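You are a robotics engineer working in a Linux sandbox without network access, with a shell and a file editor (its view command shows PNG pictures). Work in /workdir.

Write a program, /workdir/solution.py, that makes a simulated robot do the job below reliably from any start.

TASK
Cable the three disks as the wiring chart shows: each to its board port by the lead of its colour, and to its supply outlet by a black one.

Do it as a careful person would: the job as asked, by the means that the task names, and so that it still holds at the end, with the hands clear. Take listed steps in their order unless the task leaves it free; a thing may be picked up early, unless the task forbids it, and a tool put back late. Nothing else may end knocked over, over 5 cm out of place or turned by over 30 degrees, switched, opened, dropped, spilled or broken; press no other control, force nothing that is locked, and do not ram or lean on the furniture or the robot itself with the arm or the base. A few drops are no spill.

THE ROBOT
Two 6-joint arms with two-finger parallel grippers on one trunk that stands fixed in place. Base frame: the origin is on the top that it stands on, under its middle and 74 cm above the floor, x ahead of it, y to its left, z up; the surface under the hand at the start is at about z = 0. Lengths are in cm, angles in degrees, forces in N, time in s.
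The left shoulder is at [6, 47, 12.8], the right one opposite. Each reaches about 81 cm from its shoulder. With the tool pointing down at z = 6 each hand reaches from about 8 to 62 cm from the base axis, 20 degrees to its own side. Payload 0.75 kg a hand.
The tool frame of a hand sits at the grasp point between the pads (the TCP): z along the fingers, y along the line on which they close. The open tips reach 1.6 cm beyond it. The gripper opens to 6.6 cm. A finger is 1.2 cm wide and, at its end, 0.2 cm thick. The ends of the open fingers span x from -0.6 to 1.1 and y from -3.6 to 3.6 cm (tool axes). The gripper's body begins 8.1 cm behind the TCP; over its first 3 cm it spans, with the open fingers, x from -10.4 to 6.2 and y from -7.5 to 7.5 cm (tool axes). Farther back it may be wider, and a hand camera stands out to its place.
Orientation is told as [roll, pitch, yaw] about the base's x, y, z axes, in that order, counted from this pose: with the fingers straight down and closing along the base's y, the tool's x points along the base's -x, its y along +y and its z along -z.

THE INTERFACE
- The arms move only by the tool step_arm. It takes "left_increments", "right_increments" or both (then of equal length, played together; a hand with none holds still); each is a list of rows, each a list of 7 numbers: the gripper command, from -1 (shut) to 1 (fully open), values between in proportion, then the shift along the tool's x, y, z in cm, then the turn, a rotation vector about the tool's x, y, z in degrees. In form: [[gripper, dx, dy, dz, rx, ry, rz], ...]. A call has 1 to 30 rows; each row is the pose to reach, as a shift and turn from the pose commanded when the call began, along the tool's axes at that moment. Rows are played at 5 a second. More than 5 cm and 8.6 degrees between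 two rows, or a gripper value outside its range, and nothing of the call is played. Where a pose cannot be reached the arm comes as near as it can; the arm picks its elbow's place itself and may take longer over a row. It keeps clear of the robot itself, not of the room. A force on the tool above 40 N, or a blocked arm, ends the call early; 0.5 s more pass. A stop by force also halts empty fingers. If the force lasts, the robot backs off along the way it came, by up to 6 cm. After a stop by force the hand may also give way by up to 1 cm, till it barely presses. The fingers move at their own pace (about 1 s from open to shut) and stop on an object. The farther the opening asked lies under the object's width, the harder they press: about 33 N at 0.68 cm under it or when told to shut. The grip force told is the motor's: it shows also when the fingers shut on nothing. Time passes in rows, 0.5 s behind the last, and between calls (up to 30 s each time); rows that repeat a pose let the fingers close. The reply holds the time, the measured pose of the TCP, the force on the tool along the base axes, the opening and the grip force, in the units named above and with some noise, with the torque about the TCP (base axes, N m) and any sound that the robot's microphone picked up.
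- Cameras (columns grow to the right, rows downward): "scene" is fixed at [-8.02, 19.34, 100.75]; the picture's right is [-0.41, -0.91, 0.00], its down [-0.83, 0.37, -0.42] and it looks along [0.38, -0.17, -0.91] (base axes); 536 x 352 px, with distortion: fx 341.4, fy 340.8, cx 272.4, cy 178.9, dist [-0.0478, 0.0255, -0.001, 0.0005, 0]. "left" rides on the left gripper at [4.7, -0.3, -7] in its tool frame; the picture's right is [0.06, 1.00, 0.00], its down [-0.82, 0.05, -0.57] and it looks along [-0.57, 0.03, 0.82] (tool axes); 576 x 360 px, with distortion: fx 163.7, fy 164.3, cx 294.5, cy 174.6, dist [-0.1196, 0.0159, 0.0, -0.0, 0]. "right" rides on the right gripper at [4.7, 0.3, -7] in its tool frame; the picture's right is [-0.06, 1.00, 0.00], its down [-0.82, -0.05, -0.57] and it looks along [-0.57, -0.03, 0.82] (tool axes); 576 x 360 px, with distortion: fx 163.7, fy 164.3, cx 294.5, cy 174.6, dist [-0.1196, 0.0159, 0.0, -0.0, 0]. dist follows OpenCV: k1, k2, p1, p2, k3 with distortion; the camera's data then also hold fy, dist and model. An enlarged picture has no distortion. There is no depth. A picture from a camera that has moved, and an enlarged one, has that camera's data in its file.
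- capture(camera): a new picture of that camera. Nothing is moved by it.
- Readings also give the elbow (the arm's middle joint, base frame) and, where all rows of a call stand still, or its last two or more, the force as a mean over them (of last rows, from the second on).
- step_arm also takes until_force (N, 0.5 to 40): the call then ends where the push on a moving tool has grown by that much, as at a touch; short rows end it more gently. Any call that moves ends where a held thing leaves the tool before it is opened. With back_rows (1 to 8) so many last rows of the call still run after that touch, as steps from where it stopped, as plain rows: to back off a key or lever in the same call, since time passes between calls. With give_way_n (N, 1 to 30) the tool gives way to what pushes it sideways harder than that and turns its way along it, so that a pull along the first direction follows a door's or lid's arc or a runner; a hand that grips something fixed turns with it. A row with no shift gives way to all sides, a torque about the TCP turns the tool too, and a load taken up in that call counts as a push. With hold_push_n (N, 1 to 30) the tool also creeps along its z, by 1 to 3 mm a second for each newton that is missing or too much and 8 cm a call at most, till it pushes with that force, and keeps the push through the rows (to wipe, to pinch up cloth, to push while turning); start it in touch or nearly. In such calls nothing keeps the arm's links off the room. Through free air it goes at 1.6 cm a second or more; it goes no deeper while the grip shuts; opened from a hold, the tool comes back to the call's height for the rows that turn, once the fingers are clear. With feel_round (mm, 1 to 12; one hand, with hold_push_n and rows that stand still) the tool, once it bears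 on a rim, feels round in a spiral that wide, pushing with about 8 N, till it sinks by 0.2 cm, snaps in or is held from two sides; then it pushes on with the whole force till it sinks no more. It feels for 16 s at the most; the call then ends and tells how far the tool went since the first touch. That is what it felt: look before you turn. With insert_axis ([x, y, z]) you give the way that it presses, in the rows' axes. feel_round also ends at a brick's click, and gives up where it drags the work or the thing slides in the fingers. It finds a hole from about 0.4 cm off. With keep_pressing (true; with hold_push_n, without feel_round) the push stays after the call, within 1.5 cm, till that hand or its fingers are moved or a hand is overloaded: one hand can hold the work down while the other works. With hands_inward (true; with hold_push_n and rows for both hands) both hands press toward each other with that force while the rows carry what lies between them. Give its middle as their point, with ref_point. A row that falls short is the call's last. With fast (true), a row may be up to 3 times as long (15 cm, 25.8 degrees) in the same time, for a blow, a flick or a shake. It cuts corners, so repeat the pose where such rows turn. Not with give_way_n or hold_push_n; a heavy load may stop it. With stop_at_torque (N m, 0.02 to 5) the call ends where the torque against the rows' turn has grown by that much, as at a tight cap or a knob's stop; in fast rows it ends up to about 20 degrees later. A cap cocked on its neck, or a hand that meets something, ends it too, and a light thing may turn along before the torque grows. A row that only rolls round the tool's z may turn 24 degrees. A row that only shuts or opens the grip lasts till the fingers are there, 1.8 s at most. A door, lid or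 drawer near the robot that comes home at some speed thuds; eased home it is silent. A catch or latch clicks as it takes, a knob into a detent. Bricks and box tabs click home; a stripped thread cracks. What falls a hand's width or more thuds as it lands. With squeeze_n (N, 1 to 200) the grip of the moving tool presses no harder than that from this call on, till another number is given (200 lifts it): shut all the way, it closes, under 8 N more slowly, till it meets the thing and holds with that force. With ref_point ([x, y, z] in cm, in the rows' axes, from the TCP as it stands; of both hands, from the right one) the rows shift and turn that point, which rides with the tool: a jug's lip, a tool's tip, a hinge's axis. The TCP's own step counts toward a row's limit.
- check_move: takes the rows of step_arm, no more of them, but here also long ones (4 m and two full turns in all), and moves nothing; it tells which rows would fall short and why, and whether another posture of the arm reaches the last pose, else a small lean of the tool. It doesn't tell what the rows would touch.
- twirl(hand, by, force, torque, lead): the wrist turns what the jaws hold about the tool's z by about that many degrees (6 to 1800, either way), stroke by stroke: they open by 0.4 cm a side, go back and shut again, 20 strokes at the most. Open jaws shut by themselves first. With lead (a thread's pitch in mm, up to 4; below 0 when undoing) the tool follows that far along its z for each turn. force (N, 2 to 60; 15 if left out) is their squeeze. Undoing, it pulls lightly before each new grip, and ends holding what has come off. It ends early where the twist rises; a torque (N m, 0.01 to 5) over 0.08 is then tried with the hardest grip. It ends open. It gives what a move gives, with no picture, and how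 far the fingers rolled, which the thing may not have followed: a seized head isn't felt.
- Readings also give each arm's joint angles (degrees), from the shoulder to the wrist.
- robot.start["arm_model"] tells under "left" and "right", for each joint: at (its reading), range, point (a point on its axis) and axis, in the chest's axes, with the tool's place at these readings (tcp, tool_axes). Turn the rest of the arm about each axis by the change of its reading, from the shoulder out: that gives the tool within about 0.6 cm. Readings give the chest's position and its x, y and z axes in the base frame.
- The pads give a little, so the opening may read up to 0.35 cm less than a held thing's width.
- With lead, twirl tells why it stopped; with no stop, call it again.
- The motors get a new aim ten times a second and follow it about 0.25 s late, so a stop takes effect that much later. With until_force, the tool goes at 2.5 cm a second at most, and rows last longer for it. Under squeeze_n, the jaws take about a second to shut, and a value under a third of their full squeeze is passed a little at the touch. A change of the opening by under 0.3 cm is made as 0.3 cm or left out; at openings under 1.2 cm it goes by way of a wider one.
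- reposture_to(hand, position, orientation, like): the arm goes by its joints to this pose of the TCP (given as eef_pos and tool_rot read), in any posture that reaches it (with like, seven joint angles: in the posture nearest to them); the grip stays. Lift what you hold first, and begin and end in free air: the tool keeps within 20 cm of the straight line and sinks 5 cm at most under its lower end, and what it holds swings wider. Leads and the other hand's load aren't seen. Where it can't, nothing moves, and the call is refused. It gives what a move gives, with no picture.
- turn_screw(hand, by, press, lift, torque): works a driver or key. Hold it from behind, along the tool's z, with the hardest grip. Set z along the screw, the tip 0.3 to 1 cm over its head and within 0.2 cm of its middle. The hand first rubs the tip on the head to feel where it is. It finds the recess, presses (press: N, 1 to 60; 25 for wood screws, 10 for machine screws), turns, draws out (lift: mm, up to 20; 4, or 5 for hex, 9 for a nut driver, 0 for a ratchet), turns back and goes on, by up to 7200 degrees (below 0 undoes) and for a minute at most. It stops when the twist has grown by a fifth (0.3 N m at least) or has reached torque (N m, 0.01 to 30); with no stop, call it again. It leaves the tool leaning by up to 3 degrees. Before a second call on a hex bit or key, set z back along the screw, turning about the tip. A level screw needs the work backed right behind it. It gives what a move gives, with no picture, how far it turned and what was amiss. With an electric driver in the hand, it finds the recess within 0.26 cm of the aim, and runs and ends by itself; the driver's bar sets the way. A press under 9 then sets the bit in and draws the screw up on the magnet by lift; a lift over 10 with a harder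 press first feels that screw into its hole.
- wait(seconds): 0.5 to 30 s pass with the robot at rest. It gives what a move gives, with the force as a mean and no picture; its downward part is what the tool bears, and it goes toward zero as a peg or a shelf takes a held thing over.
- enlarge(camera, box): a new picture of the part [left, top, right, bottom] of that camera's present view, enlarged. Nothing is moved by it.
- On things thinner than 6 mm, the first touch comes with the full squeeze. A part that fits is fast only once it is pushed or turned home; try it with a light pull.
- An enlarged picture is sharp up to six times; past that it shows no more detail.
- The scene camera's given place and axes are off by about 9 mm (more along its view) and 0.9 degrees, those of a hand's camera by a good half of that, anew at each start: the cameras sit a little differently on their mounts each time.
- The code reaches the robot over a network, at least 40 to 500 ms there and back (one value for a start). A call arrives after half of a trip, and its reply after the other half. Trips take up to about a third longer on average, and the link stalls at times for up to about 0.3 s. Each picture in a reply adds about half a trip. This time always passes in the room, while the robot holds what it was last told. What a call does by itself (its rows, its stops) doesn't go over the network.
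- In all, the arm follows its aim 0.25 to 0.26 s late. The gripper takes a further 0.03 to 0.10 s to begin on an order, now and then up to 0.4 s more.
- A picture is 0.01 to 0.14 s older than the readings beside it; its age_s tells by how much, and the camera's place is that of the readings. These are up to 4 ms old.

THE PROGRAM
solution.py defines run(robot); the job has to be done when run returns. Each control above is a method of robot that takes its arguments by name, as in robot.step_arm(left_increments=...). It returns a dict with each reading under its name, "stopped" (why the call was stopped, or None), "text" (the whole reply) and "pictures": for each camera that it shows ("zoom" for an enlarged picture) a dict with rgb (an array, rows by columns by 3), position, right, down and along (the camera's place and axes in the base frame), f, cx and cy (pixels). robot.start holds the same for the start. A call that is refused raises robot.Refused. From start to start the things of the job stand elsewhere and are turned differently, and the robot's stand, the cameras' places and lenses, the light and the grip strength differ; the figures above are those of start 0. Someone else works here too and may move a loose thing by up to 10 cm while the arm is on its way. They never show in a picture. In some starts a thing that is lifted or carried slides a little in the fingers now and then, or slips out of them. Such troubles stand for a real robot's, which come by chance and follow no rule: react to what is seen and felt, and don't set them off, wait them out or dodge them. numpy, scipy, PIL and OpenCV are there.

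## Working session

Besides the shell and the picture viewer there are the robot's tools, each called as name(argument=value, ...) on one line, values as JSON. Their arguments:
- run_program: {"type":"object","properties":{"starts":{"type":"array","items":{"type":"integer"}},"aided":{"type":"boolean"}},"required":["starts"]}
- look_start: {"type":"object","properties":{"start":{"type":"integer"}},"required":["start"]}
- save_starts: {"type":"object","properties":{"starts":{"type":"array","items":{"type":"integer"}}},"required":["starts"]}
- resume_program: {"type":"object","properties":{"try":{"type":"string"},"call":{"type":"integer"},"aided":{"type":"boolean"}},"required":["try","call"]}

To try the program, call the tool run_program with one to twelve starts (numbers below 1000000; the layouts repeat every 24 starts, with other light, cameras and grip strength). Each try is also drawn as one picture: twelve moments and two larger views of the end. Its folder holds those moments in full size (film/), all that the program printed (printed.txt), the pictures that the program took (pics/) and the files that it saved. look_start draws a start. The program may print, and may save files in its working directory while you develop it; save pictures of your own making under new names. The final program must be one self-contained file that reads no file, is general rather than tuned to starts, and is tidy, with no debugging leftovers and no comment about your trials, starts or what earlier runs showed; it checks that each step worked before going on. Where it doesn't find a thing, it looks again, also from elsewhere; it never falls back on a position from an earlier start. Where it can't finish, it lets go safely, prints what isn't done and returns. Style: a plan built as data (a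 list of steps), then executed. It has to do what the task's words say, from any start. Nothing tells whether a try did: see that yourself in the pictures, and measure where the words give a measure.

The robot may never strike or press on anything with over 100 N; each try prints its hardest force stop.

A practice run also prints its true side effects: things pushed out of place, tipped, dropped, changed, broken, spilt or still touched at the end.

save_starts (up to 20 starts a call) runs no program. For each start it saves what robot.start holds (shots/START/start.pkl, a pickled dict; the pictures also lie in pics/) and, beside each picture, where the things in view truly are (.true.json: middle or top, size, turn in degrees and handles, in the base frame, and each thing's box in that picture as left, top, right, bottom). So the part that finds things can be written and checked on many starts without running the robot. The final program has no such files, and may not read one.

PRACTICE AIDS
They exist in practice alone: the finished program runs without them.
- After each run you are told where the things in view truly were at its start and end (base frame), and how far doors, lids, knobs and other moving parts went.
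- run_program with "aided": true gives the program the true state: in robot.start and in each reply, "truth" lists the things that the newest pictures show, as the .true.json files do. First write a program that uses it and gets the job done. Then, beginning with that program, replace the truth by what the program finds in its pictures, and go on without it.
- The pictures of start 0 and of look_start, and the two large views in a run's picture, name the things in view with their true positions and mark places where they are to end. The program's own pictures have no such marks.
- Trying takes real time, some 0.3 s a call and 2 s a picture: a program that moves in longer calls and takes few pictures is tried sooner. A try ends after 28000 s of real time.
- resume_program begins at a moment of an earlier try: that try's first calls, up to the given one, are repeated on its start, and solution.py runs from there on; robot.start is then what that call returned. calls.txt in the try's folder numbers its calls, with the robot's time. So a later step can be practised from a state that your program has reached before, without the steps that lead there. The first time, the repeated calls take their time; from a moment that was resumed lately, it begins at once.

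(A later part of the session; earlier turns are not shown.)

```bash
cd /workdir && ls src runs | tail -40 && grep -E "hanging|straight|LET_GO|ease|meeting" runs/041_*/notes.txt | cut -c1-220 | head -120
```

```text
037_start139
037_start140
037_start142
037_start143
038_start5
039_start5
040_start240
040_start241
040_start242
040_start243
040_start245
040_start249
040_start250
040_start255
040_start256
040_start257
040_start261
040_start263
041_start240
041_start243
041_start257
041_start258
041_start261
041_start263

src:
10_geometry.py
20_picture.py
30_tray.py
40_plug.py
45_chart.py
50_arm.py
55_room.py
60_body.py
65_survey.py
70_lead.py
75_taking.py
80_plugging.py
90_plan.py
95_job.py
runs/041_start240/notes.txt:155/65/26 meeting [17.3 -6.  17. ] -90.0 [ 71.87   1.62  85.05 108.7   19.3   73.26]
runs/041_start240/notes.txt:168/70/28 hanging 0.65 [ 1.62 -0.47 -1.48] [ 0.08 -0.04 -1.  ] -4.62
runs/041_start240/notes.txt:185/82/33 LET_GO left board port 2 33 t=185 real=152 cpu=7
runs/041_start240/notes.txt:202/85/33 straighten [  0.03  -1.68 -20.49] [ 0.    0.01 -1.  ] [-0.01  0.5   0.87]
runs/041_start240/notes.txt:204/86/33 straight [ 0.9 -1.3  6.3] [-1.3  0.6  3.7]
runs/041_start240/notes.txt:219/91/33 meeting [ 9.3 12.  17. ] 90.0 [ 85.65  18.92  48.32   7.93  33.18 172.56]
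runs/041_start240/notes.txt:231/96/35 hanging 0.77 [-0.65  0.1  -0.47] [-0.24  0.14 -0.96] -54.19
runs/041_start240/notes.txt:245/104/38 LET_GO right the data socket of disk 2 38 t=245 real=224 cpu=13
runs/041_start240/notes.txt:264/107/38 straighten [ -0.     1.26 -20.44] [ 0.   -0.01 -1.  ] [-0.01 -0.5   0.87]
runs/041_start240/notes.txt:265/108/38 straight [0.5 2.7 6.2] [ 5.3 -9.5  5.7]
runs/041_start240/notes.txt:281/113/38 meeting [ 9.3 -6.  17. ] -90.0 [  85.02    4.63   68.17 -170.01  -28.11   -9.76]
runs/041_start240/notes.txt:294/118/40 hanging 0.7 [ 2.34 -0.46  1.03] [ 0.08  0.15 -0.99] -68.45
runs/041_start240/notes.txt:308/126/43 LET_GO left board port 2 43 t=308 real=301 cpu=18
runs/041_start240/notes.txt:329/129/43 straighten [ -0.02  -1.39 -20.46] [ 0.01  0.   -1.  ] [0.   0.51 0.86]
runs/041_start240/notes.txt:331/130/43 straight [ 0.6 -2.   7. ] [-4.4 -6.5 -4.4]
runs/041_start240/notes.txt:351/136/43 meeting [ 9.3 12.  17. ] 90.0 [ 85.43  19.23  47.73   9.17  33.05 171.36]
runs/041_start240/notes.txt:364/141/45 hanging 0.73 [0.57 0.58 0.39] [-0.23  0.12 -0.97] -49.23
runs/041_start243/notes.txt:114/56/27 ease [ 35.57 -29.09   0.46] [-12.4 -13.3  16.9]
runs/041_start243/notes.txt:114/57/27 ease [ 35.59 -29.07   0.45] [-10.2 -12.8  12.5]
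runs/041_start243/notes.txt:115/58/27 ease [ 35.58 -29.07   0.45] [ -3.2 -10.2   9.2]
runs/041_start243/notes.txt:159/74/28 meeting [15.26 18.   11.  ] 70.0 [ 86.25  25.08  63.69  61.04 -18.11 117.42]
runs/041_start243/notes.txt:172/79/30 hanging 0.49 [-2.87  0.22  0.68] [-0.18  0.06 -0.98] -14.6
runs/041_start243/notes.txt:181/87/33 LET_GO right supply outlet 1 33 t=181 real=158 cpu=9
runs/041_start243/notes.txt:195/89/33 straighten [  0.01   1.68 -20.58] [ 0.   -0.01 -1.  ] [-0.01 -0.5   0.86]
runs/041_start243/notes.txt:197/90/33 straight [1.  1.9 6. ] [ 1.7 -2.4 -2.3]
runs/041_start243/notes.txt:207/94/33 meeting [15.26  8.   17.  ] -90.0 [  66.25  -23.58  111.25  -70.15  -25.38 -106.81]
runs/041_start243/notes.txt:218/99/35 hanging 0.25 [-4.56  1.73  1.77] [ 0.28  0.5  -0.82] -11.35
runs/041_start243/notes.txt:218/99/35 !! swaps: the hanging plug is nowhere to be seen
runs/041_start257/notes.txt:147/65/26 meeting [18.9 -6.  17. ] -90.0 [ 69.87   2.55  84.55 111.4   20.96  70.98]
runs/041_start257/notes.txt:158/70/28 hanging 0.66 [-0.42  0.2  -1.47] [-0.03  0.   -1.  ] 3.6
runs/041_start257/notes.txt:173/80/32 LET_GO left board port 2 32 t=173 real=147 cpu=7
runs/041_start257/notes.txt:188/82/32 straighten [  0.    -1.7  -20.47] [ 0.  0. -1.] [-0.    0.5   0.86]
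runs/041_start257/notes.txt:190/83/32 straight [0.9 0.1 5.8] [ -4.3 -11.3  -3.7]
runs/041_start257/notes.txt:202/88/32 meeting [14.9  6.  11. ] 90.0 [ 75.6    1.48  97.24 141.4   24.02  38.86]
runs/041_start257/notes.txt:214/93/34 hanging 0.59 [ 0.14  1.84 -1.43] [ 0.23 -0.17 -0.96] 53.9
runs/041_start257/notes.txt:237/102/37 LET_GO right the data socket of disk 2 37 t=237 real=220 cpu=14
runs/041_start257/notes.txt:266/106/37 straighten [  0.5    1.38 -20.29] [-0.  0. -1.] [-0.17 -0.47  0.86]
runs/041_start257/notes.txt:268/107/37 straight [-2.2 -0.2  4.1] [-3.7 13.1 -2.7]
runs/041_start257/notes.txt:289/113/37 meeting [10.91 -6.   17.  ] -90.0 [ 82.77   5.03  67.73  13.54  28.17 166.23]
runs/041_start257/notes.txt:301/118/39 hanging 0.76 [ 0.58 -2.66  1.28] [-0.02 -0.41 -0.91] -1.27
runs/041_start258/notes.txt:164/68/26 meeting [ 8.98 -6.   17.  ] -90.0 [  85.47    4.22   68.39 -170.92  -28.2    -8.96]
runs/041_start258/notes.txt:176/73/28 hanging 0.66 [ 1.24 -3.35 -0.85] [-0.23 -0.01 -0.97] -1.55
runs/041_start258/notes.txt:189/81/31 LET_GO left board port 2 31 t=189 real=179 cpu=8
runs/041_start258/notes.txt:204/84/31 straighten [  0.01  -1.68 -20.5 ] [ 0.  0. -1.] [0.   0.51 0.86]
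runs/041_start258/notes.txt:206/85/31 straight [ 0.  -0.3  4.5] [ -4.  -10.8  -5.7]
runs/041_start258/notes.txt:248/94/31 meeting [ 8.98  6.   17.  ] 90.0 [  85.76    4.57   68.66 -171.61  -26.99   -8.35]
runs/041_start258/notes.txt:260/99/33 hanging 0.6 [-1.04  4.42  2.18] [-0.58  0.13 -0.8 ] -67.31
runs/041_start258/notes.txt:275/109/37 LET_GO right the data socket of disk 2 37 t=275 real=287 cpu=16
runs/041_start258/notes.txt:294/112/37 straighten [ -0.02   1.31 -20.27] [ 0.01 -0.   -1.  ] [-0.   -0.52  0.86]
runs/041_start258/notes.txt:295/113/37 straight [0.4 0.6 3.8] [ 1.1 -1.3 -5.2]
runs/041_start258/notes.txt:316/119/37 meeting [ 8.98 -6.   17.  ] -90.0 [  85.38    4.7    68.78 -169.74  -26.64   -9.92]
runs/041_start258/notes.txt:328/124/39 hanging 0.65 [ 0.73 -2.66  3.18] [-0.78 -0.1  -0.61] 13.09
runs/041_start258/notes.txt:350/135/43 LET_GO left board port 2 43 t=350 real=372 cpu=22
runs/041_start258/notes.txt:363/137/43 straighten [  0.03  -1.19 -20.32] [ 0.01 -0.01 -1.  ] [0.   0.51 0.86]
runs/041_start258/notes.txt:364/138/43 straight [ 1.5 -1.2  5.7] [-1.9 -9.9 -5.3]
runs/041_start258/notes.txt:410/147/43 meeting [ 8.98 12.   17.  ] 90.0 [  86.3    19.47   46.81 -174.05  -34.19   -5.61]
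runs/041_start258/notes.txt:424/152/45 hanging 0.64 [2.36 3.05 3.42] [ 0.38 -0.3  -0.88] 48.79
runs/041_start261/notes.txt:120/52/26 ease [ 25.66 -28.34   0.31] [ 0.3 -6.   9.6]
runs/041_start261/notes.txt:166/68/27 meeting [ 1.41 18.   11.  ] 130.0 [82.34 34.21 48.41 96.81 47.07 90.98]
runs/041_start261/notes.txt:183/74/29 hanging 0.57 [-1.4  -2.1  -0.08] [-0.19 -0.1  -0.98] -18.55
runs/041_start261/notes.txt:199/82/32 LET_GO right supply outlet 1 32 t=199 real=173 cpu=9
runs/041_start261/notes.txt:227/86/32 straighten [ -0.59   1.57 -20.5 ] [ 0.01 -0.01 -1.  ] [ 0.17 -0.47  0.86]
runs/041_start261/notes.txt:229/87/32 straight [1.8 0.3 5.4] [-0.2 11.2 -7. ]
runs/041_start261/notes.txt:244/92/32 meeting [ 9.4 -6.  17. ] -90.0 [ 84.67   4.91  68.43  11.83  27.36 168.83]
runs/041_start261/notes.txt:258/97/34 hanging 0.33 [-3.49 -4.33  6.78] [ 0.3   0.89 -0.33] -77.22
runs/041_start261/notes.txt:272/100/35 hanging 0.31 [-4.42 -1.28  5.82] [-0.97  0.22 -0.08] -13.57
runs/041_start261/notes.txt:272/100/35 hanging 0.44 [2.51 0.48 2.97] [ 0.61 -0.54 -0.58] 44.75
runs/041_start261/notes.txt:292/103/35 meeting [  9.4 -11.   15. ] -15.25 [ 97.98  23.27  51.62 121.72 -45.19  56.88]
runs/041_start261/notes.txt:310/109/37 hanging 0.43 [ 0.65 -0.54  0.54] [ 0.84 -0.18 -0.51] 4.05
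runs/041_start261/notes.txt:322/111/37 meeting [  9.4 -11.   13. ] 3.8 [101.67  30.82  44.15 110.77 -61.38  66.89]
runs/041_start261/notes.txt:343/117/39 hanging 0.35 [ 0.07 -0.03 -0.02] [ 0.92  0.04 -0.39] 1.88
runs/041_start261/notes.txt:350/119/40 hanging 0.49 [-0.03  0.01 -0.12] [ 0.86  0.02 -0.52] -9.22
runs/041_start261/notes.txt:350/119/40 hanging 0.28 [1.68 0.29 5.95] [ 0.84 -0.54 -0.06] 74.18
runs/041_start261/notes.txt:365/122/40 meeting [  9.4 -16.   11. ] -20.42 [ 97.98  33.78  42.76 120.3  -44.34  58.88]
runs/041_start261/notes.txt:368/123/40 !! swaps: the right arm can't get at the hanging plug
runs/041_start263/notes.txt:164/66/26 meeting [15.76 -6.   11.  ] -90.0 [ 74.3    1.58  97.29 140.07  24.76  40.39]
runs/041_start263/notes.txt:178/71/28 hanging 0.49 [ 1.19  0.38 -1.37] [ 0.02  0.05 -1.  ] -4.5
runs/041_start263/notes.txt:189/73/28 meeting [15.76 -1.    9.  ] -124.5 [ 61.43   2.34  97.57 107.34  61.78  73.11]
runs/041_start263/notes.txt:201/78/30 hanging 0.42 [-0.45 -0.29  0.  ] [-0.01  0.02 -1.  ] -7.85
runs/041_start263/notes.txt:220/86/33 LET_GO left board port 2 33 t=220 real=188 cpu=14
runs/041_start263/notes.txt:234/88/33 straighten [  0.    -1.65 -20.48] [ 0.01  0.   -1.  ] [0.   0.51 0.86]
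runs/041_start263/notes.txt:236/89/33 straight [2.4 1.  5.4] [ 0.3  2.1 -5.2]
runs/041_start263/notes.txt:247/93/33 meeting [15.76  6.   11.  ] 90.0 [ 74.84   1.88  96.35 140.02  23.14  39.83]
runs/041_start263/notes.txt:260/98/35 hanging 0.52 [-0.24 -0.16 -1.95] [ 0.06 -0.29 -0.95] 31.52
runs/041_start263/notes.txt:283/107/38 LET_GO right the data socket of disk 2 38 t=283 real=262 cpu=19
runs/041_start263/notes.txt:296/109/38 straighten [ -0.01   1.44 -20.24] [ 0.01 -0.01 -1.  ] [-0.   -0.51  0.86]
runs/041_start263/notes.txt:298/110/38 straight [ 2.4 -0.9  6.1] [-2.4 13.4 -2.2]
runs/041_start263/notes.txt:311/115/38 meeting [15.76 -6.   11.  ] -90.0 [ 74.5    2.35  96.4  140.38  24.52  39.82]
runs/041_start263/notes.txt:324/120/40 hanging 0.54 [-0.64 -2.39  3.31] [-0.27 -0.04 -0.96] 59.23
runs/041_start263/notes.txt:348/129/43 LET_GO left board port 2 43 t=348 real=335 cpu=25
runs/041_start263/notes.txt:366/132/43 straighten [ -0.8   -0.98 -20.29] [ 0.    0.01 -1.  ] [0.32 0.4  0.86]
runs/041_start263/notes.txt:368/133/43 straight [2.4 0.2 5.3] [-1.2  1.7 -6.6]
runs/041_start263/notes.txt:385/139/43 meeting [15.76  6.   11.  ] 90.0 [  74.85    1.13   94.5   -53.69  -18.28 -126.23]
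runs/041_start263/notes.txt:398/144/45 hanging 0.68 [-0.33  0.96  3.38] [ 0.3  -0.05 -0.95] 83.62
runs/041_start263/notes.txt:412/147/45 meeting [15.76 11.    9.  ] -6.38 [  75.89   10.26   93.04  -37.02  -22.98 -143.83]
runs/041_start263/notes.txt:430/153/47 hanging 0.73 [ 0.13 -0.23  0.36] [ 0.29  0.02 -0.96] -3.82
runs/041_start263/notes.txt:442/156/47 meeting [15.76 16.    7.  ] 169.8 [  77.65   20.82   82.12  -33.73  -21.69 -146.95]
runs/041_start263/notes.txt:455/161/49 hanging 0.54 [-0.04 -0.47 -0.16] [ 0.33 -0.03 -0.94] 2.53
```

```bash
cd /workdir && wc -l src/*.py && cat x13.py
```

```text
   168 src/10_geometry.py
   188 src/20_picture.py
    99 src/30_tray.py
   245 src/40_plug.py
    64 src/45_chart.py
   191 src/50_arm.py
   152 src/55_room.py
   173 src/60_body.py
   141 src/65_survey.py
   163 src/70_lead.py
   465 src/75_taking.py
   240 src/80_plugging.py
   105 src/90_plan.py
   137 src/95_job.py
  2531 total


def swaps(body):
    key=(2,'data') if body.room.tray[0,3]>32.5 else (1,'power')
    lead=body.room.lead=body.leads[key]
    scan_table(body,lead.colour,0)
    def do(step):
        note(step.action.__name__.upper(), step.arm.side, step.end.name, len(LOG), clock()); TAG[0] = step.action.__name__
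        step.action(body,lead,step.end,step.arm,*step.details)
    for step in plan_lead(body,lead):
        do(step)
        if step.action is take: break
    upper=lead.other(step.end)
    for k in range(3):
        arm=upper.arm
        do(Step(let_go,upper,arm)); do(Step(take,upper,arm)); upper=lead.other(upper)
    raise Enough
def once(body):
    attempt(swaps,body); raise Enough
JOB=[(survey,),(once,)]; CAP=480
```

```bash
cd /workdir && cat src/70_lead.py src/75_taking.py | cut -c1-200 | head -420
```

```text
# ---------------------------------------------------------------- leads

CABLE = 28.0  # from the back of one plug to the back of the other
STUB = 3.0  # how far a cable runs on straight from a plug or from the fingers
SPAN = CABLE - 2 * STUB - 1  # the most that may lie between those straight parts
SLANT = 50 * DEG  # between the fingers and a plug that they hold


def seat(x, y, top):
    """The pose in the tray's frame of a plug that is home in the socket with its mouth here."""
    return pose((x, y, top - NOSE), pointing(0, 0))


def curve(a, from_a, b, from_b):
    """Points along a cable that leaves a and b in these directions, for rows of each."""
    t = np.linspace(0, 1, 15)[:, None, None]
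    straight = (1 - t) ** 2 * (1 + 2 * t) * a + t ** 2 * (3 - 2 * t) * b
    bulge, size = 3 * t * (1 - t) * ((1 - t) * from_a + t * from_b), np.array([14.0])
    for _ in range(4):
        length = np.linalg.norm(np.diff(straight + size[:, None] * bulge, axis=0), axis=2).sum(0)
        size = np.clip(size + 0.9 * (CABLE - length), 0, 20)
    return (straight + size[:, None] * bulge).transpose(1, 0, 2)


def passing(arm, angles, cable):
    """The gap between an arm and a cable, for rows of joint angles and of points along the cable."""
    centres, radii = spheres(arm, angles)
    return (np.linalg.norm(centres[:, None] - cable[:, :, None], axis=3) - radii).min((1, 2))


class End:
    """One end of a lead.

    Its state is lying, hanging, seated, held (so that it can be put in), pinched (from its nose's side),
    lifted (held in any other way) or loose (free while the other end is seated). place is the
    plug's pose: in the hand of the arm that has it, if there is one. best_slant is the slant of the
    fingers with which an arm gets the plug to its socket."""

    def __init__(self, name, colour, kind, socket):
        self.name, self.colour, self.kind, self.socket = name, colour, kind, socket
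        self.best_slant = SLANT
        self.become("lying")

    def become(self, state, arm=None, place=None):
        self.state, self.arm, self.place = state, arm, place
        if arm is not None:
            arm.load = apply(place, (0, 0, -1))

    @property
    def plug(self):
        return self.place if self.arm is None else self.arm.hand @ self.place

    @property
    def slant(self):
        """The angle from the fingers' direction to the nose's, toward the camera's side."""
        return math.atan2(self.place[0, 2], self.place[2, 2])

    def anchor(self, paths, stub=STUB):
        """The point from which the cable runs free, at each row of paths."""
        point = apply(self.place, (0, 0, -LENGTH - stub))
        if self.arm is None:
            return point[None]
        _, _, tcp, R = self.arm.chain.links(np.atleast_2d(paths.get(self.arm, self.arm.aim)))
        return tcp + R @ apply(self.arm.bend, point)

    def unwound(self, paths, target, cone=52):
        """How far the cable, led to target, is from winding round the fingers at each row of paths,
        and from the cone of so many degrees that the hand takes up behind them."""
        _, _, tcp, R = self.arm.chain.links(np.atleast_2d(paths.get(self.arm, self.arm.aim)))
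        away = ((target - tcp)[:, None] @ R)[:, 0] * (np.sign(self.slant), 1, 1)
        away /= np.linalg.norm(away, axis=1, keepdims=True) + 1e-6
        winding = rot_y(np.linspace(abs(self.slant) + 12 * DEG, 162 * DEG, 6))[:, :, 2]
        return np.minimum(np.arccos((away @ winding.T).max(1)) / DEG - 32, np.arccos(-away[:, 2]) / DEG - cone) / 5


class Lead:
    """A lead, with its end for the disk first."""

    def __init__(self, room, *ends):
        self.room, self.ends, self.colour = room, ends, ends[0].colour
        self.name = f"the {self.colour} lead from {ends[0].name} to {ends[1].name}"
        self.failures = collections.Counter()

    def other(self, end):
        return self.ends[end is self.ends[0]]

    @property
    def fitted(self):
        return all(end.state == "seated" for end in self.ends)

    @property
    def lying(self):
        return all(end.state == "lying" for end in self.ends)

    def settle(self):
        """Give each end that is neither held nor seated the state that follows from the other end's."""
        for end in self.ends:
            other = self.other(end)
            if not (end.arm or end.state == "seated"):
                end.become("hanging" if other.arm else "loose" if other.state == "seated" else "lying")

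    def cable(self, paths):
        """Points along the cable at each row of paths, while both ends are held or seated."""
        (a, b), (a1, b1) = ([end.anchor(paths, stub) for end in self.ends] for stub in (0, 1))
        return curve(a, a1 - a, b, b1 - b)

    def chord(self, angles):
        """From where the cable runs free at the disk's end to where it does at the other."""
        return self.ends[1].anchor(angles)[0] - self.ends[0].anchor(angles)[0]

    def stage(self, goals, part):
        """Joint angles of both arms, this part of the way to goals, at which the cable has swung round
        by that part and is still stretched out."""
        def split(angles):
            return dict(zip(goals, angles.reshape(2, 6)))

        chords, shares = np.array([self.chord({}), self.chord(goals)]), np.array([1 - part, part])
        lengths = np.linalg.norm(chords, axis=1)
        chord = unit(shares / lengths @ chords) * (shares @ lengths)
        plain = np.concatenate([shares @ [arm.aim, goal] for arm, goal in goals.items()])
        plain[4::6] = np.copysign(np.maximum(np.abs(plain[4::6]), 2 * STRAIGHT_WRIST), plain[4::6])
        weights = np.tile([6, 6, 6, 60, 60, 60], 2)
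        return split(least_squares(lambda angles: np.r_[self.chord(split(angles)) - chord, weights * (angles - plain)], plain).x)

    def arch(self):
        """Boxes in the tray's frame in which the cable stands when both ends are seated."""
        points = apply(inverse(self.room.tray), self.cable({})[0, 3:-3:2])
        return [(x - 2.2, x + 2.2, y - 2.2, y + 2.2, 0, max(z + 2, 20)) for x, y, z in points]

    def slack(self, paths):
        """Margins, each for all rows of paths, against the lead's being taut, caught or wound round a hand."""
        margins = [np.full(len(next(iter(paths.values()))), 9.0)]
        fixed = [end for end in self.ends if end.arm or end.state == "seated"]
        if len(fixed) == 2:
            a, b, cable = *(end.anchor(paths) for end in fixed), self.cable(paths)
            if any(end.arm in paths for end in fixed):
                span = np.linalg.norm(b - a, axis=1)
                margins += [SPAN - span, span - 7] + [end.unwound(paths, target, 60) for end, target in zip(fixed, (b, a)) if end.arm]
        elif fixed and fixed[0].arm:
            a = fixed[0].anchor(paths)
            b = a - UP * (CABLE + LENGTH - STUB)
            cable = np.linspace(a, b, 12, axis=1)
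            if fixed[0].arm in paths:
                margins += [self.room.distances(np.maximum(b, (-99, -99, 5)), True) - 4, b[:, 2] - 3,
                            fixed[0].unwound(paths, b)]
        else:
            return np.array(margins)
        margins += [passing(arm, paths[arm], cable) - 3 for arm in set(paths) - {end.arm for end in fixed}]
        return np.array(np.broadcast_arrays(*margins))


def leads_for(room, wiring):
    """The leads, by disk and kind, for wiring, which tells each disk's colour, board port and supply outlet."""
    leads = {}
    for disk, (colour, port, outlet) in wiring.items():
        y = DISK_Y[disk - 1]
        leads[disk, "data"] = Lead(room, End(f"the data socket of disk {disk}", colour, DATA, seat(DISK_X, y + 1.8, 11.99)),
                                   End(f"board port {port}", colour, DATA, seat(0, PORT_Y[port - 1], 2.65)))
        leads[disk, "power"] = Lead(room, End(f"the power socket of disk {disk}", "black", WIDE, seat(DISK_X, y - 1.4, 11.99)),
                                    End(f"supply outlet {outlet}", "black", THICK, seat(-2.05, OUTLET_Y[outlet - 1], 7.96)))
    return leads


# ---------------------------------------------------------------- taking hold of a lead

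HELD_SPREAD = (0.3, 0.2, 0.3, 3 * DEG, 4 * DEG, 2 * DEG)
CLOSE_SPREAD = (0.5, 0.5, 0.5, 5 * DEG, 3 * DEG, 4 * DEG)
HANDED_SPREAD = (0.25, 0.25, 0.25, 2 * DEG, 3 * DEG, 2 * DEG)
HALF_TURN = pose(rotation=rot_z(math.pi))
# Shifts of a lifted plug along the tray's depth, away from the tray's middle, and upward.
SWINGS = ((12, 0, 0), (-12, 0, 0), (12, 0, 0), (-12, 0, 0), (0, 0, 1), (0, 17, 2), (11, 17, 2), (-11, 17, 2), (0, 15, 2), (0, 12, 7))
PADS = np.array([0, 0, -2.1])  # where the pads bear on a plug that they hold


def gripping(slant=SLANT, depth=0.25, turned=False, back=1.95):
    """The hand's pose in the frame of a plug, with the pads on its narrow sides."""
    R = rot_y(-slant) @ rot_z(math.pi * turned)
    return pose(np.array([-depth, 0, -back]) - R[:, 2] * TIP, R)


GRIP = gripping()


def squared(place):
    """The pose in the hand of a plug at this place, once the pads have centred it."""
    return pose(apply(place, PADS) * (1, 0, 1), axes(place[:3, 2] * (1, 0, 1), (0, place[1, 1], 0))) @ pose(-PADS)


def upright(middle, azimuth):
    """The pose of a plug with its nose down, for a hand that points toward the azimuth."""
    return pose(middle, pointing(azimuth, 0)) @ inverse(MIDDLE)


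def backed(hand, distance):
    return hand @ pose((0, 0, -distance))


def raised(T, height):
    return shifted(T, UP * height)


def around(place, half):
    return apply(place @ MIDDLE, cube((0, 0, 0), half))


def reach(arm, hand):
    """The joint angles for a pose of the hand that is close by."""
    path = arm.track([hand], slack=0)
    if path is None:
        raise Trouble(f"the {arm.side} arm can't reach")
    return path[-1]


def straight_to(arm, hand, start):
    """Joint angles along a straight line from the pose start to the pose hand, or None."""
    paths = (arm.track([start], angles) for angles in arm.postures(hand))
    return next((path[::-1] for path in paths if path is not None), None)


def approach(arm, hand):
    """Joint angles along which the fingers come straight on to a pose, from as far back as they can; or None."""
    paths = (straight_to(arm, hand, backed(hand, distance)) for distance in (7, 4.5))
    return next((path for path in paths if path is not None), None)


def ease(angles):
    """0 for postures well away from a straight elbow and a straight wrist, below 0 near them."""
    angles = np.atleast_2d(angles) / DEG
    return min(angles[:, 2].min() - 45, 0) / 8 + min(np.abs(angles[:, 4]).min() - 20, 0) / 10


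def check_grip(arm, kind, state):
    """Feel that the fingers have shut on a plug's narrow sides."""
    if not (kind.nose_width if state == "pinched" else kind.width) - 0.33 < arm.width < kind.width + 0.1:
        raise Trouble(f"the {arm.side} hand has no good hold of the plug")


def check_hold(body, end):
    """See that the plug is in the fingers, and where. It may have slid or swivelled between the pads."""
    arm = end.arm
    check_grip(arm, end.kind, end.state)
    picture = body.peer(arm, around(end.plug, (0.6, 2.2, 2.3)))
    place, share = refit_plug(picture, end.colour, end.kind, end.plug, HELD_SPREAD, 0.9)
    pivot = arm.hand @ pose((0, 0, TIP - 0.3))
    for angle in (25, -25, 50, -50, 75, -75) * (share < 0.7):
        guess = pivot @ pose(rotation=rot_y(angle * DEG)) @ inverse(pivot) @ end.plug
        swivelled, better = refit_plug(picture, end.colour, end.kind, guess, HELD_SPREAD, 0.5)
        if better - 0.15 > share:
            place, share = swivelled, better - 0.15
    note("hold", arm.width, share, difference(end.plug, place) / U6, apply(inverse(place) @ arm.hand, (0, 0, TIP)))
    if share < 0.4:
        raise Trouble(f"the plug isn't where the {arm.side} hand should have it")
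    end.become(end.state, arm, inverse(arm.hand) @ place)


def at_rest(body, arm, end, place, error, spread=CLOSE_SPREAD):
    """The pose of a plug within error of place, once two sightings agree; else the mean of several."""
    seen = [place]
    for _ in range(6):
        picture = body.look(arm, around(seen[-1], (0.6, 1.8 + error, 1.8 + error)))
        place, share = refit_plug(picture, end.colour, end.kind, seen[-1], spread, error)
        note("close in", share, difference(seen[-1], place) / U6)
        if share < 0.4:
            raise Trouble("the plug isn't where it was")
        if np.linalg.norm(middle_of(place) - middle_of(seen[-1])) < 0.25:
            return place
        seen.append(place)
        error = max(error, 1.2)
        body.wait(0.7)
    return shifted(place, np.mean([middle_of(T) for T in seen[1:]], 0) - middle_of(place))


def on_table(body, arm, end, place, error):
    """The pose of a plug that lies within error of place, no lower than the table allows."""
    place = at_rest(body, arm, end, place, error, LYING_SPREAD)
    lowest = end.kind.thickness / 2 - 0.1 + 0.05 * (body.room.doubt % 4)
    return raised(place, max(lowest - middle_of(place)[2], 0))


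def in_other_hand(body, arm, end, place, error):
    """The pose of a plug that the other hand holds out; where it doesn't show clearly, as that hand has seen it."""
    picture = body.peer(arm, around(place, (0.6, 1.8 + error, 1.8 + error)))
    seen, share = refit_plug(picture, end.colour, end.kind, place, HANDED_SPREAD, 0.6)
    note("close in", share, difference(place, seen) / U6)
    return seen if share > 0.5 and np.linalg.norm(middle_of(seen) - middle_of(end.plug)) < 0.9 else place


def ease_off(body, arm):
    """Take the load off fingertips that bear on the table."""
    for _ in range(4):
        if arm.force[2] > 9 and apply(arm.hand, (0, 0, TIP))[2] < 1:
            note("ease", apply(arm.hand, (0, 0, TIP)), arm.force)
            body.play({arm: [reach(arm, raised(arm.hand_at(arm.aim), 0.05))]}, hold=1)


def close_in(body, arm, end, place, grip, locate):
    """Bring the open fingers to a plug, which locate finds again on the way, and shut them. Returns its pose."""
    path = approach(arm, place @ grip)
    if path is None:
        raise Trouble(f"the {arm.side} arm can't reach the plug")
    body.travel({arm: path[0]})
    for distance, error in ((2.0, 1.5), (0.5, 0.9)):
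        place = locate(body, arm, end, place, error)
        body.nudge(arm, backed(place @ grip, distance))
    body.nudge(arm, place @ grip, speed=0.4)
    ease_off(body, arm)
    note("at grasp", difference(place @ grip, arm.hand) / U6, arm.force)
    body.grip(arm, 0)
    return place


def withdraw(body, arm, opening, back=6, up=3):
    """Open the fingers and draw the hand back and then up, as far as that goes."""
    def free(way):
        path = arm.track(way, slack=0.3)
        if path is None:
            return False
        clear = body.room.clearance({arm: path})
        return clear.min() > min(clear[0] - 0.2, 0.5)

    body.grip(arm, opening)
    arm.load, hand = np.zeros(3), arm.hand_at(arm.aim)
    ways = [[backed(hand, far * back), raised(backed(hand, far * back), high * up)]
            for far in (1, 0.7, 0.4, 0.2) for high in (1, 0.6, 0.3, 0)]
    body.glide(arm, *next(filter(free, ways), ways[-1]), speed=2.0)


def carry(body, arm, choices):
    """Move a hand on straight lines through the first of these lists of poses that is in reach and free."""
    for hands in choices:
        path = arm.track(hands, slack=0.5)
        if path is not None and len(path) > 3:
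            clear = body.room.clearance({arm: path}, True)[3:]
            if (clear > min(clear[0] - 0.3, 1.5)).all():
                body.glide(arm, *hands)
                return True
    return False


def draw_clear(body, arm):
    """Raise a hand as high as it goes, and toward the robot, so that its lead comes out from among the wiring."""
    hand, back = arm.hand_at(arm.aim), -body.room.tray[:3, 0]
    carry(body, arm, ([raised(hand, np.clip(22 - hand[2, 3], 0, 8)), shifted(hand, UP * (height - hand[2, 3]) + back * shift)]
                      for height, shift in itertools.product(range(56, 23, -4), (6, 12, 18)) if height > hand[2, 3]))


def lift(body, end):
    """Raise a plug till the other end just leaves the table, and swing it there, so that a lead
    that lies across this one slides off. Then raise it some more."""
    arm, tray = end.arm, body.room.tray
    plug = arm.hand_at(arm.aim) @ end.place
    inward = unit((arm.chain.shoulder - plug[:3, 3]) * (1, 1, 0))
    rises = ([raised(plug, 4), pose(plug[:3, 3] + part * (inward * shift + UP * (CABLE + 1.6 + 4.5 * math.sin(tilt * DEG))),
                                   plug[:3, :3] @ rot_y(part * tilt * DEG))]
             for part, shift, tilt in itertools.product((1, 0.75, 0.5, 0.3, 0.16), (0, 8, -8, 16), (50, 25, 0)))
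    if not carry(body, arm, ([T @ inverse(end.place) for T in rise] for rise in rises)):
        raise Trouble(f"the {arm.side} arm can't lift the lead")
    top, side = arm.hand_at(arm.aim), np.sign(apply(inverse(tray), plug[:3, 3])[1])
    for x, y, z in SWINGS:
        carry(body, arm, ([shifted(top, tray[:3, :3] @ (part * x, part * side * y, z))] for part in (1, 0.7, 0.4, 0)))


def pick(body, lead, end, arm, plug, grip, state):
    """Pick a plug off the table, and lift it till the other one hangs."""
    rest(body, body.other(arm))
    arm.opening = end.kind.width + 1.4
    place = close_in(body, arm, end, plug.place, grip, on_table)
    end.become(state, arm, squared(inverse(arm.hand) @ place))
    lead.other(end).become("hanging")
    check_hold(body, end)
    lift(body, end)


def drag(body, lead, end, arm, hand, shift, opening):
    """Draw a lead to where there is more room."""
    rest(body, body.other(arm))
    arm.opening = opening
    close_in(body, arm, end, hand, np.eye(4), lambda *_: hand)
    body.glide(arm, raised(hand, 3), raised(shifted(hand, shift), 3), raised(shifted(hand, shift), 1), speed=1.5)
    withdraw(body, arm, opening)


def dangling(body, end):
    """Joint angles, best first, in which a hand points down over the table, high enough for its lead to hang."""
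    room, arm, found = body.room, end.arm, []
    for x, y, turn in itertools.product((-17, -21, -25), (6, 12, 18, 24), (0, -30, 30)):
        point = np.array([apply(room.tray, (x, 0, 0))[0], -arm.chain.sign * y, CABLE + 8])
        for angles in arm.postures(pose(point, pointing(turn * DEG - outward(arm), 8 * DEG)))[:1]:
            margin = min(room.distances(point * (1, 1, 0.2), True) - 6, point[0] - TABLE_EDGE - 10, 2)
            found.append((margin + ease(angles) - np.abs(angles - arm.aim).sum() / 2, angles))
    return room.best_first(found)[:5]


def holding_up(end, point, azimuth):
    """Joint angles in which a hand holds its plug nose up, so that the other one hangs at a point and faces the azimuth."""
    for tilt in np.array([30, 5, -20, 50, -45]) * DEG:
        top = pose(point + UP * (CABLE + 1.1 + 4.5 * math.cos(tilt)) - heading(azimuth) * 8.8 * math.sin(tilt),
                   pointing(azimuth, tilt - math.pi))
        for way in (top, top @ HALF_TURN):
            for angles in end.arm.postures(way @ inverse(end.place)):
                if end.unwound({end.arm: angles[None]}, point)[0] > 0:
                    return angles
    return None


def meeting_places(body, end):
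    """Joint angles, best first, in which a hand lets the other end of its lead hang before the other
    hand, each with the pose that this plug should then have."""
    room, holder, taker, found = body.room, end.arm, body.other(end.arm), []
    for x, y, z, turn in itertools.product((-17, -21, -25), (0, 6, 12, 18, -8), (11, 17), (0, -20, 20, -40, 40)):
        point = np.array([apply(room.tray, (x, 0, 0))[0], holder.chain.sign * y, z])
        azimuth = outward(holder) + turn * DEG
        holds = holding_up(end, point, azimuth)
        takes = [taker.postures(upright(point, azimuth + k * DEG) @ GRIP) for k in (-25, 0, 25)]
        if holds is not None and all(takes):
            takes = np.array([postures[0] for postures in takes])
            margin = min(room.clearance({taker: takes}, True).min(), room.distances(point) - 4,
                         room.clearance({holder: holds})[0] - 1.5, room.apart({holder: holds, taker: takes}).min() - 3)
            backdrop = room.backdrop(point + UP - heading(azimuth) * 0.6, point) if end.colour == "black" else 9
            merit = ease(takes) + ease(holds) + min(margin, 4) + min(backdrop, 9) / 3
```

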